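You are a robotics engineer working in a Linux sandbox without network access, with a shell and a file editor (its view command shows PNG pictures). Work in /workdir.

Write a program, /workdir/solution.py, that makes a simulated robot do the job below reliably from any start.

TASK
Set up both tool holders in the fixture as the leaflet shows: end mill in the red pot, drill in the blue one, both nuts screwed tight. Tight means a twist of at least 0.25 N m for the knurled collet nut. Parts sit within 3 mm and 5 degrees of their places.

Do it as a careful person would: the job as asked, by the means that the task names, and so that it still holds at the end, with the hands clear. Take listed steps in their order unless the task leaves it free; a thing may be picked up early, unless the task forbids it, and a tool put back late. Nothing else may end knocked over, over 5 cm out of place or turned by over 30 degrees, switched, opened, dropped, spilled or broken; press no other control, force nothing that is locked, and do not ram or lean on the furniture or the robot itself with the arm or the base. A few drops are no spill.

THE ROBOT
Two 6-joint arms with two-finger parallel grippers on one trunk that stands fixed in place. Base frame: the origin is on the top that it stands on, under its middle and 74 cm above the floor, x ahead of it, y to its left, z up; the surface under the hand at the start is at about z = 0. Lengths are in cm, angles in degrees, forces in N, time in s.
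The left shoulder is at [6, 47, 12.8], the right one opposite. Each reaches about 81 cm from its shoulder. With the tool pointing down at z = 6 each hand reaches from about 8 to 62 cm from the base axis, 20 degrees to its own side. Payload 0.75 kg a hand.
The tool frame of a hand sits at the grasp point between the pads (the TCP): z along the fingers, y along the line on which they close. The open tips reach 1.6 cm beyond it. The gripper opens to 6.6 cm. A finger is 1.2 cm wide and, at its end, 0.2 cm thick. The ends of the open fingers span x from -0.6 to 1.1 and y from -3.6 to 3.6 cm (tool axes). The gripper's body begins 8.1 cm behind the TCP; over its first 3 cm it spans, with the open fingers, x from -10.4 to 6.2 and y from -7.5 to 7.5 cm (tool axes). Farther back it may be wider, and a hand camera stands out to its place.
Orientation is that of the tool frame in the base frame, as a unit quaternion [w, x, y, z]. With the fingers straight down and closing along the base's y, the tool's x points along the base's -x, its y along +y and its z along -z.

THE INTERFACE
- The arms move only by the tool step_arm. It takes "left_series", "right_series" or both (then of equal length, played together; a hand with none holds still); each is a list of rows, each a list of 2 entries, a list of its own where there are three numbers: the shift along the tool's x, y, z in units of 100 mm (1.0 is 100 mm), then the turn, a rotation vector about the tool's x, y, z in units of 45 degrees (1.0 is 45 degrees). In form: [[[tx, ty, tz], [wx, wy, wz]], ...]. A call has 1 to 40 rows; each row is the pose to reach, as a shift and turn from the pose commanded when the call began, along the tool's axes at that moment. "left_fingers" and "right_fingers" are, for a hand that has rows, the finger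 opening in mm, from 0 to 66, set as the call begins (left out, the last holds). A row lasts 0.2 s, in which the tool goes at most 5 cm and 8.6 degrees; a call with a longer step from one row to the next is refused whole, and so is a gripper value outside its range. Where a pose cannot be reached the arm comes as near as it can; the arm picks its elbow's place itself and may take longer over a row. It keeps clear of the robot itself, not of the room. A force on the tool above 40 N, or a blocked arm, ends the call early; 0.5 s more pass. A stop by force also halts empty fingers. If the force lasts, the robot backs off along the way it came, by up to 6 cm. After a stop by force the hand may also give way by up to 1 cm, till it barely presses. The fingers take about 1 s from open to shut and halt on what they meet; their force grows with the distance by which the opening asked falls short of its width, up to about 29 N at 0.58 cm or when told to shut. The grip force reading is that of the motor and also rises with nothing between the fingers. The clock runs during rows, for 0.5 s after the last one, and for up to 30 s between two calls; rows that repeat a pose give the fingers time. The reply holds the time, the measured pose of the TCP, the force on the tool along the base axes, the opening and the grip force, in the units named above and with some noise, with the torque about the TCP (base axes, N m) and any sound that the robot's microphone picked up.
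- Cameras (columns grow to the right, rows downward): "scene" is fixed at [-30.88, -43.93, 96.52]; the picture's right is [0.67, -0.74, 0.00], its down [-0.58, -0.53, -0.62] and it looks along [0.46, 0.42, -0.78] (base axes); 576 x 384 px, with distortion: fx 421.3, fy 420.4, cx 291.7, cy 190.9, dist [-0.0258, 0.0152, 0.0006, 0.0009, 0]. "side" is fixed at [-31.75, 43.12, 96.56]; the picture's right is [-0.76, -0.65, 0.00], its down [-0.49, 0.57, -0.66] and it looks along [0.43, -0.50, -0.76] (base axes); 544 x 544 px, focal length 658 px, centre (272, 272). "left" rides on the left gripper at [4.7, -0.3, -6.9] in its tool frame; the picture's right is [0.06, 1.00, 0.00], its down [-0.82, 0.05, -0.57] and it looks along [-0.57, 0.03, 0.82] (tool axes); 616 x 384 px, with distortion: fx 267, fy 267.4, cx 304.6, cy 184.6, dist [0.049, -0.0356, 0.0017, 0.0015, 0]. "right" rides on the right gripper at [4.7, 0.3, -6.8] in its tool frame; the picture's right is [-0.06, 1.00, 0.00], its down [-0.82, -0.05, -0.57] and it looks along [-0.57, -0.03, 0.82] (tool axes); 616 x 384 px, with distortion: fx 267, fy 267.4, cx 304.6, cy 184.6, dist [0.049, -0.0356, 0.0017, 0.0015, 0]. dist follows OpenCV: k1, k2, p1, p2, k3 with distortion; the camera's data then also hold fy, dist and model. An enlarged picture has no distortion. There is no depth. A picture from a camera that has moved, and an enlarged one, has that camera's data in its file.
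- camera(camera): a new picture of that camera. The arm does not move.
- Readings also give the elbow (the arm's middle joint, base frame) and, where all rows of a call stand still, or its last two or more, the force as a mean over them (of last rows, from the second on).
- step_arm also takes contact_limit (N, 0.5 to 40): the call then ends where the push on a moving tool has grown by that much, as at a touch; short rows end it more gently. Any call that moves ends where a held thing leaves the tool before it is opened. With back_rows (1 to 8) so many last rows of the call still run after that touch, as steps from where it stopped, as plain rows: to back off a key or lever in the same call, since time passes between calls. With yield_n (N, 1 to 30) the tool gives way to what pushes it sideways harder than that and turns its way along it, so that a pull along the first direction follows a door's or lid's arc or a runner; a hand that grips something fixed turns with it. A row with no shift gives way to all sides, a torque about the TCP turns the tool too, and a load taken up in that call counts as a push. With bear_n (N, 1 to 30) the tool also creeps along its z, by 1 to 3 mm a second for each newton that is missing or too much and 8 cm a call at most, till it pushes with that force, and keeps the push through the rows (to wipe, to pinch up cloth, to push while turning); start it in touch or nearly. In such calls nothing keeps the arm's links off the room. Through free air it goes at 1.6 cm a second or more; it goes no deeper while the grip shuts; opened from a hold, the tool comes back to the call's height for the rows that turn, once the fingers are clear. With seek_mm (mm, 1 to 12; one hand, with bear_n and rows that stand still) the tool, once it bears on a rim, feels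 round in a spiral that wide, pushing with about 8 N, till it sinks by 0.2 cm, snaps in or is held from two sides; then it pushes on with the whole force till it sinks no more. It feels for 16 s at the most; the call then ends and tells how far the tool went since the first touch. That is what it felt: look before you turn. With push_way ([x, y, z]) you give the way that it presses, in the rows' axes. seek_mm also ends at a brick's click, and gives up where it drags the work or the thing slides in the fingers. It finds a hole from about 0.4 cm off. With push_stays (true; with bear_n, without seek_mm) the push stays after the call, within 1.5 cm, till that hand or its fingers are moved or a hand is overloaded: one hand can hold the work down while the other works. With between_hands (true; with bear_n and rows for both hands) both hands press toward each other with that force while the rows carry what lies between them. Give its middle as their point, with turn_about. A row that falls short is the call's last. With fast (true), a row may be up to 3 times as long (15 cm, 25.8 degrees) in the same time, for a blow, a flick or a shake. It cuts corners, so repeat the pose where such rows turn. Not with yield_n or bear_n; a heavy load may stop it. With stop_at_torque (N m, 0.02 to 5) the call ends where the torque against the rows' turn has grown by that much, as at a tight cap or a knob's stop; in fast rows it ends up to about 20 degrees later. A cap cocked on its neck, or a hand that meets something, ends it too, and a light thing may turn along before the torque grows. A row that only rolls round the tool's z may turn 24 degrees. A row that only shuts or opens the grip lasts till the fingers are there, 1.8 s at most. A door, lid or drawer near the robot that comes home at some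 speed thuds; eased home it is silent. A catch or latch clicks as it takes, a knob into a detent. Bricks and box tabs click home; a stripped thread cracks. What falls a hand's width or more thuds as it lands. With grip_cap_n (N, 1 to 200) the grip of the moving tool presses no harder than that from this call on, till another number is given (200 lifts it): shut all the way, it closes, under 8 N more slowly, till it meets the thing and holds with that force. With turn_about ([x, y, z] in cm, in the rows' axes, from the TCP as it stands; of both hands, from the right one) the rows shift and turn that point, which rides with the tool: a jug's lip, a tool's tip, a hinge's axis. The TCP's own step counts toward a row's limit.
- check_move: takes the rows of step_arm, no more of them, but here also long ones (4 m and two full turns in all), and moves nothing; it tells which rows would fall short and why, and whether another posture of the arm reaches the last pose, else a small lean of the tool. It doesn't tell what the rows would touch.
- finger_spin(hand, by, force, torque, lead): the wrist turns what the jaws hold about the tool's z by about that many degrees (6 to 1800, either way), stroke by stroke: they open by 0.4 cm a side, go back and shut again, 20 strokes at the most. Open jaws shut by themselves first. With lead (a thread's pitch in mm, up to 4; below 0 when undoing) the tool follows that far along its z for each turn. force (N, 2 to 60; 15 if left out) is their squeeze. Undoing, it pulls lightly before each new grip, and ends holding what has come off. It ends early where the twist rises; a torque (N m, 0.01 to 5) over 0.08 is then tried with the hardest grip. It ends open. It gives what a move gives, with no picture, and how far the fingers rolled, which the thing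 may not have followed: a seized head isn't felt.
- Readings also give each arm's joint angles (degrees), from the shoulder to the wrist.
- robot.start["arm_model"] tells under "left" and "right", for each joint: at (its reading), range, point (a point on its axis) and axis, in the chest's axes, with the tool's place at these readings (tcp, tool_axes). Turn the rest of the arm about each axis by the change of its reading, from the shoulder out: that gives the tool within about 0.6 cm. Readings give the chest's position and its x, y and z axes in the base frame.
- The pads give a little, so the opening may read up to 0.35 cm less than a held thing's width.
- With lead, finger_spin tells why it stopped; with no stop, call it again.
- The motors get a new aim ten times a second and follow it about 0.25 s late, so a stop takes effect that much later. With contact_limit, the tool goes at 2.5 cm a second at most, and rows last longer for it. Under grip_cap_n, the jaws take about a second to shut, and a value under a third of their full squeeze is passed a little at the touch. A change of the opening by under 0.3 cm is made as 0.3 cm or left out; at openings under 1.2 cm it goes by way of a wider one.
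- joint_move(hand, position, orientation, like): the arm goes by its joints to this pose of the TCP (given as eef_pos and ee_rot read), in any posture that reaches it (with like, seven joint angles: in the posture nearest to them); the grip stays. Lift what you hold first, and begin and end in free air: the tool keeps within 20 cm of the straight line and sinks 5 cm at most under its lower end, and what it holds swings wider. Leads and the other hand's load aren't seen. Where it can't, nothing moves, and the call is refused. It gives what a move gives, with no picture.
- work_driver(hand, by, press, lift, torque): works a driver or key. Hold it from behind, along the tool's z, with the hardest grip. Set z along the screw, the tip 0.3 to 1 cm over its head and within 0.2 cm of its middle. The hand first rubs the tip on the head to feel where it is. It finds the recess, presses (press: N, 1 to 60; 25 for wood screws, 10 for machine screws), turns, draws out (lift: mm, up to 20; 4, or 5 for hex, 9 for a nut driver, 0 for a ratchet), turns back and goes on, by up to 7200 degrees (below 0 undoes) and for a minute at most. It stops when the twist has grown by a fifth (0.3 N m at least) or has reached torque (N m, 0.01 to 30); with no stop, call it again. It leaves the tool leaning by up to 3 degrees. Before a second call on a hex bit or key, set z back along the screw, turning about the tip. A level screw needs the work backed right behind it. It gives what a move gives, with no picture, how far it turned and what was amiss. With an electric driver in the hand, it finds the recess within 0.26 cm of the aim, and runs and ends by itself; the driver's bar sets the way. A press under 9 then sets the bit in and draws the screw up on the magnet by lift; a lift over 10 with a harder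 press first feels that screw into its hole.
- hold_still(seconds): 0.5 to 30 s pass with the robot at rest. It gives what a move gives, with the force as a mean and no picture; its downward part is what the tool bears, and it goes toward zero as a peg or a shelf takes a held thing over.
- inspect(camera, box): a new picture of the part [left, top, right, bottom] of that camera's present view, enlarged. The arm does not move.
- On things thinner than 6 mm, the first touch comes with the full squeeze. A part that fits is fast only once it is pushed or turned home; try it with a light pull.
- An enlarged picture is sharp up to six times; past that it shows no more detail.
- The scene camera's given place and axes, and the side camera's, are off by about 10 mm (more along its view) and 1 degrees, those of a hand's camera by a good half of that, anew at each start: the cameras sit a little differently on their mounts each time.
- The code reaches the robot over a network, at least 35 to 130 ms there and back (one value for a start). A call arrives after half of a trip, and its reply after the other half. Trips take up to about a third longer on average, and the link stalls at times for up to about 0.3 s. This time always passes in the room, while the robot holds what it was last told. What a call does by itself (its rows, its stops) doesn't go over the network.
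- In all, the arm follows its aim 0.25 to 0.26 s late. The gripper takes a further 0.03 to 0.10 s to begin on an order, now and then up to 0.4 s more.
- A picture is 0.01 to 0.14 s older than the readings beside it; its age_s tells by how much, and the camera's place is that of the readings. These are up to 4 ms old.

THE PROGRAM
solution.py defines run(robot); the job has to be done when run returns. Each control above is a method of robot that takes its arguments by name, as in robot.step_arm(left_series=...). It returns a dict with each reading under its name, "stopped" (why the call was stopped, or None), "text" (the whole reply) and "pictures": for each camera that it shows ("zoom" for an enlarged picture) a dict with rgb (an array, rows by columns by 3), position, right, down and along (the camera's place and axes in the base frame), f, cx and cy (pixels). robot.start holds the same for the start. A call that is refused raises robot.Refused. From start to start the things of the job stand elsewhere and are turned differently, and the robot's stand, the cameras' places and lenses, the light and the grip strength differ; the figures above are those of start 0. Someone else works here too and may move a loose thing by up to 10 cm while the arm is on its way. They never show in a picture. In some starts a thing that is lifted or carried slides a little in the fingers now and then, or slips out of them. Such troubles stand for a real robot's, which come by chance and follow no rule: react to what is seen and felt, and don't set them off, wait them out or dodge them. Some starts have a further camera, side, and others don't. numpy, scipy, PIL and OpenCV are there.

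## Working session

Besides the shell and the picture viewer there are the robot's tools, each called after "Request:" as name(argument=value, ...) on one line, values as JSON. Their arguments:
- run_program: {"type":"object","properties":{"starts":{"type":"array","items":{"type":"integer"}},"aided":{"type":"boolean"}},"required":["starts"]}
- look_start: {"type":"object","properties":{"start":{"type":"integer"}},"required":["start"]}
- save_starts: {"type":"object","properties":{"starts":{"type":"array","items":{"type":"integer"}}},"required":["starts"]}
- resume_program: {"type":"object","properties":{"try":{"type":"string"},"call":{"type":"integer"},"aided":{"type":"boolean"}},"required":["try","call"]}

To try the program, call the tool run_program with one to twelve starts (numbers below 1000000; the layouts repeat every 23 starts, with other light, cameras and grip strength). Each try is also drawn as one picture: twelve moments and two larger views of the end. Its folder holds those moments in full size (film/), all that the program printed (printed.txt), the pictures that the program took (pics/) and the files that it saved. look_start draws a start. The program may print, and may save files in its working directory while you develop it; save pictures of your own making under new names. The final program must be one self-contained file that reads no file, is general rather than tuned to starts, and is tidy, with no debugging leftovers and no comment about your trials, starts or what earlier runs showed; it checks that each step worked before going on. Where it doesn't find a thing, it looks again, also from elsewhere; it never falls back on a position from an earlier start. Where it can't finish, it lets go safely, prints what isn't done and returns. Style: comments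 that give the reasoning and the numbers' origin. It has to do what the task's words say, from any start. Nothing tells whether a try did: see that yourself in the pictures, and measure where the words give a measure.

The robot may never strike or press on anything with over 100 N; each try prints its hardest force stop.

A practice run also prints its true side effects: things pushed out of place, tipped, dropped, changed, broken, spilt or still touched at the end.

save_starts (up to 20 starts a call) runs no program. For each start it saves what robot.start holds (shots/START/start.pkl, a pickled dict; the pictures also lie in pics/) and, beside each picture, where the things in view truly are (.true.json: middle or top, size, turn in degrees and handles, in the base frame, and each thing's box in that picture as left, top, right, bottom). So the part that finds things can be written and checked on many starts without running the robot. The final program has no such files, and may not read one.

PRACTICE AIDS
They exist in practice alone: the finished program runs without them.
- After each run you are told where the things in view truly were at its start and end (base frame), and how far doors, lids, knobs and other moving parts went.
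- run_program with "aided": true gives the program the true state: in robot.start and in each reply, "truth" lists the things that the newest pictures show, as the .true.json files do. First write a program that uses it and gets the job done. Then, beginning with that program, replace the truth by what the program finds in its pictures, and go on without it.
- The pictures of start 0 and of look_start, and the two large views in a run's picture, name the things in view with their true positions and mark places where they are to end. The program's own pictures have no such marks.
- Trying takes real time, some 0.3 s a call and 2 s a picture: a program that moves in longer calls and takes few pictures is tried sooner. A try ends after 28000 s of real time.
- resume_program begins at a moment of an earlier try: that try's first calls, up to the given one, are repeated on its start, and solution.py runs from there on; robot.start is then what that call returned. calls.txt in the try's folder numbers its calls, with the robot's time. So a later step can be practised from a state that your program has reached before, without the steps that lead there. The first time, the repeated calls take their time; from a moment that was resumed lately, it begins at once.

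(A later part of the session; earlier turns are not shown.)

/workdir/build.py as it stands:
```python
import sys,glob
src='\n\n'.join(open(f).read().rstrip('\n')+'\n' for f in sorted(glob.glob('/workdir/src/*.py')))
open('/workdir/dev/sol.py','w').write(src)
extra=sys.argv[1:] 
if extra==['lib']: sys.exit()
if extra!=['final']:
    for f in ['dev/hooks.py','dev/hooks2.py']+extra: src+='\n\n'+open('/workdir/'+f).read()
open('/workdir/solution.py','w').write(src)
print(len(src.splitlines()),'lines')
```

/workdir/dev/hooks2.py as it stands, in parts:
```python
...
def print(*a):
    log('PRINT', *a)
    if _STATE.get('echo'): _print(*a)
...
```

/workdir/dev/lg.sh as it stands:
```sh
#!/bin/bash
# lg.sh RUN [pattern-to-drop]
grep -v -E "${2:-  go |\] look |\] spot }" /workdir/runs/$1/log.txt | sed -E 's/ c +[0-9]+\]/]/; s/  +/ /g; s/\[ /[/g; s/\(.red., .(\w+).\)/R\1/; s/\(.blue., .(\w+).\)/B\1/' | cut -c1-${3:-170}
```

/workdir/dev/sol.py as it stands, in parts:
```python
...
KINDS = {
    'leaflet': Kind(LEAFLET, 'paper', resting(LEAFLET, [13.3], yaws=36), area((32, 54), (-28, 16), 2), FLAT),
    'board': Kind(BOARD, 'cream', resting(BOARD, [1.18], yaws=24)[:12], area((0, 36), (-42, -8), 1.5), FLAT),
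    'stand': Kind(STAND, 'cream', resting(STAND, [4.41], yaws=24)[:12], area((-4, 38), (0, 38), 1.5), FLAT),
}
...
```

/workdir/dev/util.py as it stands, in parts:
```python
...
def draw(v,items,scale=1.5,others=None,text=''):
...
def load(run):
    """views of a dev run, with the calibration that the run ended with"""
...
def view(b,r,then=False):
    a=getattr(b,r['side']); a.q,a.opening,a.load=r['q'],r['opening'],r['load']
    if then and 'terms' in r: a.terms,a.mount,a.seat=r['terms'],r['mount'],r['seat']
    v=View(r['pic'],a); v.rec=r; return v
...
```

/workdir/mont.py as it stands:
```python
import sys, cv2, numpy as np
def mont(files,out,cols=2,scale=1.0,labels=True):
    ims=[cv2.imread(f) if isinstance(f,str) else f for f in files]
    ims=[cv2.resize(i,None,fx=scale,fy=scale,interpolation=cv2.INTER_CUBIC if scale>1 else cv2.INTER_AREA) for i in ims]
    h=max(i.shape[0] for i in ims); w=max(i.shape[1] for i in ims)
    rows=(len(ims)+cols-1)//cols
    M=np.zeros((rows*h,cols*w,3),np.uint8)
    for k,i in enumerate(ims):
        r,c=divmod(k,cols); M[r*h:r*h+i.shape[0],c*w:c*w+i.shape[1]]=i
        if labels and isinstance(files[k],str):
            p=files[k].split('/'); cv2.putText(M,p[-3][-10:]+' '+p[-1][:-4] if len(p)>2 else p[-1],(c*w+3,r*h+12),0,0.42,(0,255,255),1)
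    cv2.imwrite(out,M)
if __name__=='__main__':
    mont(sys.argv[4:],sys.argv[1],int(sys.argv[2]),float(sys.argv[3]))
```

```bash
cd /workdir; python3 - <<'E'
import pickle
R=pickle.load(open('runs/022_start13/rec.pkl','rb'))
for name,kw,r in R['calls']:
    if name=='finger_spin': print(kw); print(r['text'][:1500]); print('-----')
E
```

```text
{'hand': 'right', 'by': 1800, 'torque': 0.45, 'lead': 1.5}
time: 746.3
left_eef_pos: [40.73, 44.23, 31.13]
left_ee_rot: [0.01, 0.043, 0.999, -0.005]
left_ft_force: [0.1, -0.4, -0.4]
left_mean force: [-0.01, 0.13, -0.1]
left_moment: [-0.02, 0.02, 0.0]
left_grip_width: 5.62
left_grasp_force: 0.1
left_joint angles: [4.2, -0.7, 0.0, 74.8, 0.5, 104.8, -0.6]
left_elbow: [11.61, 46.62, 42.9]
right_eef_pos: [13.0, -8.7, 16.27]
right_ee_rot: [-0.001, 0.607, 0.795, -0.005]
right_ft_force: [1.0, 6.6, 1.3]
right_mean force: [1.37, 7.35, 1.81]
right_moment: [-0.09, 0.07, 0.0]
right_grip_width: 6.6
right_grasp_force: 0.0
right_joint angles: [79.4, 7.1, 0.0, 93.7, 0.4, 79.6, 154.0]
right_elbow: [7.8, -37.6, 41.79]
chest position: [-0.0, 0.01, 12.79]
chest axes: [[1.0, 0.0, 0.0], [0.0, 1.0, 0.0], [0.0, 0.0, 1.0]]
fingers rolled: 535.0
strokes: 5
-----
{'hand': 'right', 'by': 1800, 'torque': 0.45, 'lead': 1.5}
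time: 814.7
left_eef_pos: [40.73, 44.23, 31.13]
left_ee_rot: [0.01, 0.043, 0.999, -0.005]
left_ft_force: [-0.7, -1.0, 0.3]
left_mean force: [-0.01, 0.1, 0.18]
left_moment: [0.02, -0.03, -0.01]
left_grip_width: 5.62
left_grasp_force: 0.1
left_joint angles: [4.2, -0.7, 0.0, 74.8, 0.5, 104.8, -0.6]
left_elbow: [11.61, 46.62, 42.9]
right_eef_pos: [13.09, -8.77, 14.62]
right_ee_rot: [-0.009, 0.544, 0.839, -0.008]
right_ft_force: [1.7, 5.7, -0.5]
right_mean force: [1.19, 6.06, 0.98]
right_moment: [-0.06, 0.08, 0.01]
right_grip_width: 6.6
right_grasp_force: 0.0
right_joint angles: [78.8, 7.6, 0.0, 96.1, 1.3, 76.6, 144.3]
right_elbow: [7.9, -37.3, 41.71]
chest position: [-0.0, 0.01, 12.79]
chest axes: [[1.0, 0.0, 0.0], [0.0, 1.0, 0.0], [0.0, 0.0, 1.0]]
fingers rolled: 285.0
strokes: 4
-----
{'hand': 'right', 'by': 1800, 'torque': 0.45, 'lead': 1.5}
time: 884.9
left_eef_pos: [40.73, 44.23, 31.14]
left_ee_rot: [0.01, 0.043, 0.999, -0.005]
left_ft_force: [0.0, -0.3, 0.0]
left_mean force: [0.09, 0.05, 0.07]
left_moment: [0.0, 0.01, -0.01]
left_grip_width: 5.62
left_grasp_force: 0.0
left_joint angles: [4.2, -0.7, 0.0, 74.8, 0.5, 104.8, -0.6]
left_elbow: [11.61, 46.62, 42.9]
right_eef_pos: [12.96, -8.35, 13.83]
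right_ee_rot: [-0.012, 0.614, 0.789, 0.001]
right_ft_force: [-0.2, -4.4, -0.3]
right_mean force: [-0.65, -4.4, 0.47]
right_moment: [0.09, 0.09, -0.03]
right_grip_width: 6.6
right_grasp_force: 0.1
right_joint angles: [79.2, 8.1, 0.0, 97.1, 1.2, 74.2, 154.6]
right_elbow: [7.91, -37.09, 41.7]
chest position: [-0.0, 0.01, 12.79]
chest axes: [[1.0, 0.0, 0.0], [0.0, 1.0, 0.0], [0.0, 0.0, 1.0]]
fingers rolled: 292.0
strokes: 4
-----
{'hand': 'right', 'by': 1800, 'torque': 0.45, 'lead': 1.5}
time: 951.8
left_eef_pos: [40.73, 44.23, 31.13]
left_ee_rot: [0.01, 0.043, 0.999, -0.005]
left_ft_force: [0.0, -0.3, -0.2]
left_mean force: [0.04, 0.15, 0.2]
left_moment: [0.0, 0.02, 0.02]
left_grip_width: 5.62
left_grasp_force: 0.1
left_joint angles: [4.2, -0.7, 0.0, 74.8, 0.5, 104.8, -0.6]
left_elbow: [11.61, 46.62, 42.9]
right_eef_pos: [12.85, -8.66, 13.73]
right_ee_rot: [-0.008, 0.592, 0.806, -0.006]
right_ft_force: [-0.9, -3.1, -1.5]
right_mean force: [-1.17, -3.47, -2.2]
right_moment: [0.21, -0.1, 0.02]
right_grip_width: 5.8
right_grasp_force: 0.0
right_joint angles: [79.2, 8.1, 0.0, 97.4, 1.2, 74.8, 151.5]
right_elbow: [7.91, -37.09, 41.7]
chest position: [-0.0, 0.01, 12.79]
chest axes: [[1.0, 0.0, 0.0], [0.0, 1.0, 0.0], [0.0, 0.0, 1.0]]
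fingers rolled: 337.0
strokes: 7
-----
{'hand': 'right', 'by': 1800, 'torque': 0.45, 'lead': 1.5}
time: 1043.9
left_eef_pos: [40.73, 44.23, 31.13]
left_ee_rot: [0.01, 0.043, 0.999, -0.005]
left_ft_force: [0.7, 0.2, 0.2]
left_mean force: [-0.31, 0.08, -0.13]
left_moment: [0.01, 0.0, -0.02]
left_grip_width: 5.62
left_grasp_force: 0.2
left_joint angles: [4.2, -0.7, 0.0, 74.8, 0.5, 104.8, -0.6]
left_elbow: [11.61, 46.62, 42.9]
right_eef_pos: [13.01, -7.94, 12.57]
right_ee_rot: [-0.011, 0.591, 0.806, -0.007]
right_ft_force: [0.9, 2.0, 4.3]
right_mean force: [0.02, 1.83, 4.63]
right_moment: [0.01, -0.17, 0.02]
right_grip_width: 3.96
right_grasp_force: 13.4
right_joint angles: [79.1, 10.0, 0.0, 97.0, 1.6, 73.2, 151.0]
right_elbow: [8.09, -36.1, 41.3]
chest position: [-0.0, 0.01, 12.79]
chest axes: [[1.0, 0.0, 0.0], [0.0, 1.0, 0.0], [0.0, 0.0, 1.0]]
fingers rolled: 183.0
strokes: 5
stopped: the grip shut on nothing
-----
```

View /workdir/runs/022_start13/film.png

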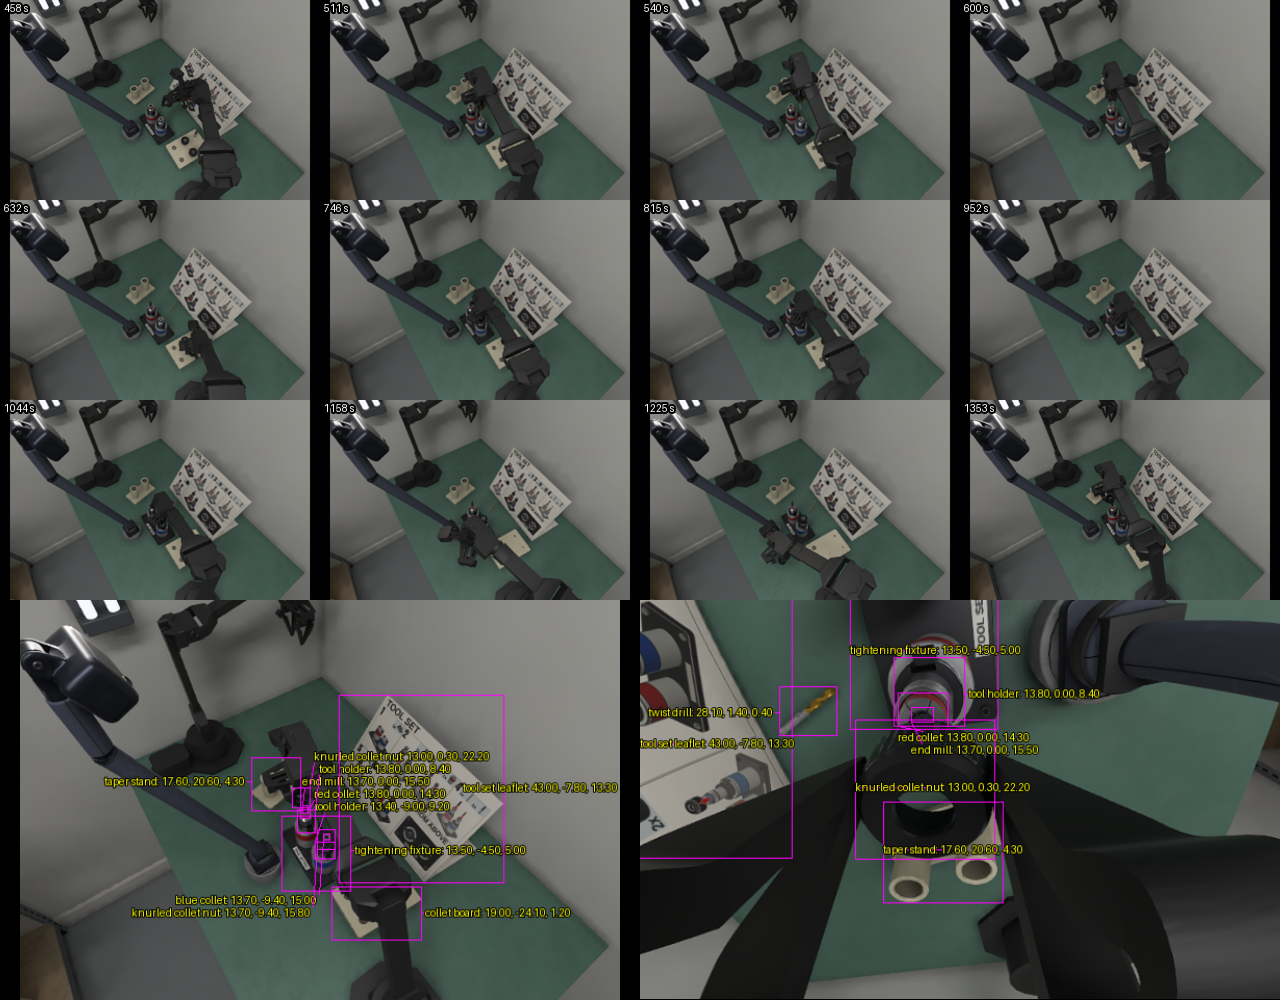

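```bash
cd /workdir; dev/lg.sh 022_start13 '  go |\] spot ' 150 | sed -n 1,95p; cat dev/t19.py
```

```text
[207 458.4] look 2 right tcp [18.96 -6.65 22.92] q [57. 4. 92. 36. 77. -36.] anch True (0.83, 127, 0.02)
[207 458.4] choose Bcutter True right (6.2, 0.8, 1.0) open 2.8 foot [0.35 0. 6.8 ] slant 0.0 side 0.0
[209 467.8] look 3 right tcp [25.96 -27.88 14.72] q [44. -14. 121. 0. 73. 4.] anch True (0.67, 103, 0.25)
[209 467.8] confirm True [25.79 -28.15 0.83] tilt 0.2 (0.78, 99, 0.04)
[211 471.5] settle 0.06 miss [0.02 0.03 0.1 ] n 1
[212 472.7] fingers (0,) -> 0.66 30.3 z 7.49
[214 474.6] look 4 right tcp [25.87 -28.12 10.43] q [44. -11. 127. 0. 64. 3.] anch False (0.63, 52, 0.2)
[214 474.6] measure foot [0.19 0.03 7. ] slant -0.5 side -0.0 | [25.75 -28.22 3.42] tilt 0.8 (0.62, 106, 0.06) w 0.66
[216 479.6] look 5 right tcp [13.17 -8.55 24.81] q [80. 7. 78. 0. 96. 2.] anch True (0.9, 264, 0.02)
[216 479.6] measure foot [0.21 0.05 6.87] slant -1.3 side -0.0 | [13.08 -8.8 17.95] tilt 0.9 (0.76, 79, 0.08) w 0.66
[216 479.6] settle 0.22 miss [0.12 0.19 -0.15] n 0
[217 482.3] lower 1.45 short 0.01 tcp [13.12 -8.53 23.38] F [2.2, 12.5, 4.6]
[218 482.3] look 6 right tcp [13.12 -8.56 23.37] q [80. 6. 81. 0. 93. 2.] anch True (0.88, 251, 0.03)
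[218 482.3] measure foot [0.23 0.02 6.74] slant -1.7 side 0.6 | [13.06 -8.83 16.63] tilt 1.5 (0.8, 85, 0.14) w 0.66
[220 484.3] look 7 right tcp [13.32 -8.24 23.23] q [79. 8. 79. 1. 94. 1.] anch True (0.89, 244, 0.02)
[220 484.3] measure foot [0.07 -0.03 7.39] slant -6.2 side 2.0 | [13.2 -8.51 15.84] tilt 4.7 (0.92, 85, 0.09) w 0.66
[222 486.4] look 8 right tcp [13.63 -7.85 23.68] q [79. 12. 73. 2. 101. 0.] anch True (0.89, 242, 0.1)
[222 486.4] measure foot [-0.19 -0.1 7.32] slant -8.7 side 2.6 | [13.41 -8.42 16.38] tilt 2.7 (0.66, 92, 0.19) w 0.66
[224 488.3] look 9 right tcp [13.58 -7.71 23.81] q [78. 14. 70. 3. 105. 0.] anch True (0.93, 196, 0.07)
[224 488.3] measure foot [-0.58 -0.15 7.01] slant -10.2 side 2.9 | [13.34 -8.19 16.79] tilt 1.3 (0.58, 79, 0.12) w 0.66
[234 499.0] settle 0.06 miss [-0.03 -0.02 -1.05] n 10
[235 502.0] lower 2.75 short 0.84 tcp [13.53 -8.24 22.66] F [2.5, 11.3, 15.2]
[235 502.0] PRINT the drill did not go in
[236 502.8] fingers (0,) -> 0.66 30.0 z 22.66
[238 504.9] look 10 right tcp [13.55 -8.31 25.66] q [78. 13. 68. 3. 107. -0.] anch True (0.9, 227, 0.09)
[238 504.9] measure foot [-0.49 -0.12 7.01] slant -9.3 side 3.0 | [13.2 -8.77 18.66] tilt 1.1 (0.63, 89, 0.08) w 0.66
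[240 506.9] look 11 right tcp [13.46 -8.15 24.79] q [78. 14. 68. 3. 107. -1.] anch True (0.9, 216, 0.06)
[240 506.9] measure foot [0.01 0.01 7.15] slant -7.7 side 2.0 | [12.92 -9.23 17.75] tilt 1.8 (0.48, 94, 0.15) w 0.66
[242 509.2] look 12 right tcp [13.67 -7.79 24.86] q [78. 14. 68. 2. 106. -1.] anch True (0.91, 237, 0.03)
[242 509.2] measure foot [0.15 -0.01 7.09] slant -6.3 side 2.1 | [13.26 -8.87 17.86] tilt 1.7 (0.71, 96, 0.08) w 0.66
[244 511.1] look 13 right tcp [13.59 -7.77 24.88] q [79. 12. 70. 2. 103. -1.] anch True (0.89, 245, 0.1)
[244 511.1] measure foot [0.17 0.01 7.01] slant -6.4 side 2.1 | [13.2 -8.63 17.93] tilt 0.4 (0.67, 99, 0.07) w 0.66
[244 511.1] settle 0.02 miss [-0. 0.01 -0.13] n 0
[245 513.3] lower 1.43 short -0.00 tcp [13.53 -7.68 23.45] F [3.6, 13.7, 5.4]
[246 513.3] look 14 right tcp [13.51 -7.72 23.46] q [79. 12. 73. 2. 101. -1.] anch True (0.88, 236, 0.07)
[246 513.3] measure foot [-0.2 -0.08 7.21] slant -10.2 side 2.9 | [13.24 -8.26 16.27] tilt 4.1 (0.68, 98, 0.08) w 0.64
[248 515.6] look 15 right tcp [13.61 -7.59 23.6 ] q [78. 15. 69. 3. 106. -1.] anch True (0.89, 189, 0.09)
[248 515.6] measure foot [0.02 0.06 7.21] slant -8.2 side 1.9 | [13. -8.78 16.52] tilt 2.0 (0.62, 103, 0.03) w 0.64
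[250 517.7] look 16 right tcp [13.69 -7.69 23.71] q [79. 14. 70. 2. 104. -1.] anch True (0.91, 228, 0.05)
[250 517.7] measure foot [-0.15 -0.09 6.95] slant -8.8 side 2.7 | [13.44 -8.52 16.81] tilt 1.2 (0.67, 82, 0.21) w 0.64
[251 519.1] settle 0.04 miss [-0.02 0.03 -0.19] n 1
[252 521.4] lower 1.89 short 0.96 tcp [13.36 -7.82 22.66] F [2.6, 11.3, 12.1]
[252 521.4] PRINT the drill did not go in
[253 522.1] fingers (0,) -> 0.64 30.1 z 22.65
[255 524.2] look 17 right tcp [13.35 -7.75 25.65] q [79. 14. 67. 2. 106. -1.] anch True (0.93, 245, 0.04)
[255 524.2] measure foot [0.25 -0.02 7.14] slant -5.4 side 2.4 | [13. -8.84 18.59] tilt 1.9 (0.81, 103, 0.12) w 0.64
[255 524.2] PRINT there is no room to put the drill down
[256 526.3] fingers (0,) -> 0.64 30.5 z 25.70
[258 528.3] look 18 right tcp [13.3 -7.84 28.57] q [79. 15. 60. 2. 113. -1.] anch True (0.92, 255, 0.04)
[258 528.3] measure foot [0.14 -0.02 7.07] slant -6.5 side 2.2 | [12.95 -8.82 21.57] tilt 0.8 (0.79, 103, 0.04) w 0.64
[258 528.3] PRINT there is no room to put the drill down
[259 530.4] fingers (0,) -> 0.64 29.9 z 28.60
[261 532.3] look 19 right tcp [13.29 -7.77 31.54] q [79. 18. 49. 2. 120. -0.] anch True (0.96, 274, 0.07)
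[261 532.3] measure foot [0.1 -0.02 7.18] slant -7.5 side 2.4 | [12.94 -8.73 24.44] tilt 0.7 (0.87, 101, 0.09) w 0.64
[261 532.3] PRINT there is no room to put the drill down
[262 534.6] fingers (0,) -> 0.64 29.6 z 31.58
[263 534.6] look 20 right tcp [13.28 -7.76 31.58] q [79. 18. 49. 2. 120. -0.] anch True (0.93, 275, 0.05)
[263 534.6] measure foot [0.11 -0.01 7.19] slant -7.6 side 2.5 | [12.92 -8.71 24.46] tilt 0.9 (0.88, 105, 0.11) w 0.64
[263 534.6] PRINT there is no room to put the drill down
[264 537.3] fingers (0,) -> 0.64 30.0 z 31.59
[265 537.3] look 21 right tcp [13.26 -7.74 31.6 ] q [79. 18. 49. 2. 120. -0.] anch True (0.94, 276, 0.05)
[265 537.3] measure foot [0.15 -0.01 7.42] slant -6.9 side 2.4 | [12.89 -8.75 24.26] tilt 0.6 (0.82, 103, 0.05) w 0.64
[265 537.3] PRINT there is no room to put the drill down
[266 539.5] fingers (0,) -> 0.64 29.8 z 31.61
[267 539.5] look 22 right tcp [13.27 -7.73 31.6 ] q [79. 18. 49. 2. 120. -0.] anch True (0.94, 276, 0.04)
[267 539.5] measure foot [0.13 -0.01 7.22] slant -7.6 side 2.5 | [12.9 -8.7 24.45] tilt 0.9 (0.84, 107, 0.08) w 0.64
[267 539.5] PRINT there is no room to put the drill down
[268 541.8] fingers (0,) -> 0.64 30.3 z 31.61
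[269 541.8] look 23 right tcp [13.25 -7.72 31.6 ] q [79. 18. 49. 2. 120. -0.] anch True (0.94, 276, 0.04)
[269 541.8] measure foot [0.15 -0.01 7.21] slant -7.2 side 2.5 | [12.89 -8.71 24.46] tilt 0.7 (0.83, 109, 0.05) w 0.64
[269 541.8] PRINT there is no room to put the drill down
[270 544.1] fingers (0,) -> 0.64 30.1 z 31.61
[271 544.1] look 24 right tcp [13.25 -7.71 31.59] q [79. 18. 49. 2. 120. -0.] anch True (0.94, 275, 0.04)
[271 544.1] measure foot [0.12 -0.01 7.26] slant -7.5 side 2.5 | [12.89 -8.67 24.4 ] tilt 0.9 (0.84, 107, 0.08) w 0.64
[271 544.1] PRINT there is no room to put the drill down
[272 546.4] fingers (0,) -> 0.64 30.3 z 31.59
[273 546.4] look 25 right tcp [13.24 -7.7 31.59] q [79. 18. 49. 2. 120. -0.] anch True (0.94, 275, 0.04)
[273 546.4] measure foot [0.14 -0.01 7.22] slant -7.4 side 2.5 | [12.87 -8.68 24.45] tilt 0.8 (0.87, 105, 0.06) w 0.64
[273 546.4] PRINT there is no room to put the drill down
[274 548.7] fingers (0,) -> 0.64 30.0 z 31.59
[275 548.7] look 26 right tcp [13.24 -7.7 31.58] q [79. 18. 49. 2. 120. -0.] anch True (0.95, 275, 0.03)
[275 548.7] measure foot [0.12 -0.02 7.39] slant -8.3 side 2.8 | [12.87 -8.68 24.27] tilt 1.7 (0.83, 108, 0.02) w 0.64
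[275 548.7] PRINT there is no room to put the drill down
[275 548.7] choose Rcutter True right (6.2, 1.2, 1.0) open 3.2 foot [0.35 0. 6.8 ] slant 0.0 side 0.0
[276 554.0] !! step_arm None ['heard: thud, thud, thud']
[277 554.0] look 27 right tcp [26.61 -20.78 14.39] q [52. -3. 110. 0. 73. 6.] anch True (0.71, 141, 0.02)
[277 554.0] confirm True [26.41 -21.18 0.82] tilt 0.2 (0.86, 105, 0.06)
[279 558.0] settle 0.13 miss [0.01 0.12 0.08] n 1
[280 559.2] fingers (0,) -> 1.1 30.4 z 7.53
[282 561.0] look 28 right tcp [26.6 -21.12 10.53] q [51. -1. 115. 1. 65. 4.] anch True (0.64, 88, 0.16)
[282 561.0] measure foot [0.05 0.03 7.57] slant -11.9 side 1.3 | [26.47 -21.09 2.97] tilt 11.8 (0.71, 130, 0.02) w 1.1
[284 566.5] look 29 right tcp [14.61 -0.61 25.09] q [75. 21. 58. 12. 97. 106.] anch True (0.77, 222, 0.06)
[284 566.5] measure foot [0.08 0.05 7.28] slant -10.7 side 0.8 | [13.31 0.32 17.99] tilt 1.3 (0.62, 132, 0.03) w 1.1
[284 566.5] settle 0.11 miss [-0.08 0.07 -0.19] n 0
[285 569.4] lower 1.49 short -0.20 tcp [14.44 -0.89 23.4 ] F [4.7, 16.6, 5.0]
from util import *
ims=[]; run='018_start13'; b,R=load(run)
for k,r in enumerate(R['views']):
    if r['n'] not in (218,220,225): continue
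    h,_=state(run,k,Job,1); v=h.views[-1]; n=('blue','holder')
    items=[(CUTTERS['blue'],v.rec['after']['blue','cutter']),(COLLETS['blue'],h.seat(('blue','collet')))]
    p=v.project(place(inverse(v.T),h.seat((n),17.3)[:3,3]))
    for it in (items,[]):
        im=draw(v,it,5,text=str(k)); x,y=(p*5).astype(int); im=cv2.copyMakeBorder(im,300,300,300,300,0)
        ims.append(im[y+300-200:y+300+200,x+300-160:x+300+160])
cv2.imwrite('/workdir/v/a.png',np.vstack([np.hstack(ims[::2]),np.hstack(ims[1::2])]))
```

```bash
cd /workdir; python3 build.py lib; cat > dev/t22.py <<'E'
from util import *
run=sys.argv[1]; ks=eval(sys.argv[2]); b,R=load(run); ims=[]
for k in ks:
    r=R['views'][k]; v=view(b,r,True); Ts=r.get('after',r['things'])
    items=[(KINDS[n].solid,T) for n,T in Ts.items() if n[1] in('cutter',) and np.linalg.norm(T[:3,3]-v.eye)<22]
    im=draw(v,items,3,text=''); im=im[40*3:260*3,240*3:370*3].copy(); cv2.putText(im,str(k),(4,16),0,.6,(255,255,255),1); ims.append(im)
    print(k,[(t['name'],t['centre'],t['tilt']) for t in r['truth'] or () if 'drill' in t['name'] or 'mill' in t['name']])
n=4; ims+=[ims[0]*0]*(-len(ims)%n)
cv2.imwrite('/workdir/v/a.png',np.vstack([np.hstack(ims[i:i+n]) for i in range(0,len(ims),n)]))
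E
cd dev; python3 t22.py 022_start13 "[4,5,6,7,9,17,28,29]"
```

```text
4 [('end mill', [26.1, -21.2, 4.9], 0), ('twist drill', [25.4, -28.3, 7.8], 0)]
5 [('end mill', [26.1, -21.2, 4.9], 0), ('twist drill', [12.9, -8.8, 22.1], 0)]
6 [('end mill', [26.1, -21.2, 4.9], 0), ('twist drill', [12.8, -8.8, 20.7], 0)]
7 [('end mill', [26.1, -21.2, 4.9], 0), ('twist drill', [13.0, -8.5, 20.6], 2)]
9 [('end mill', [26.1, -21.2, 4.9], 0), ('twist drill', [13.1, -8.3, 21.2], 9)]
17 [('end mill', [26.1, -21.2, 4.9], 0), ('twist drill', [12.9, -8.3, 23.0], 7)]
28 [('end mill', [26.1, -21.3, 7.9], 1), ('twist drill', [28.1, 1.4, 0.4], 90)]
29 [('end mill', [13.7, -0.1, 22.6], 12), ('twist drill', [28.1, 1.4, 0.4], 90)]
```

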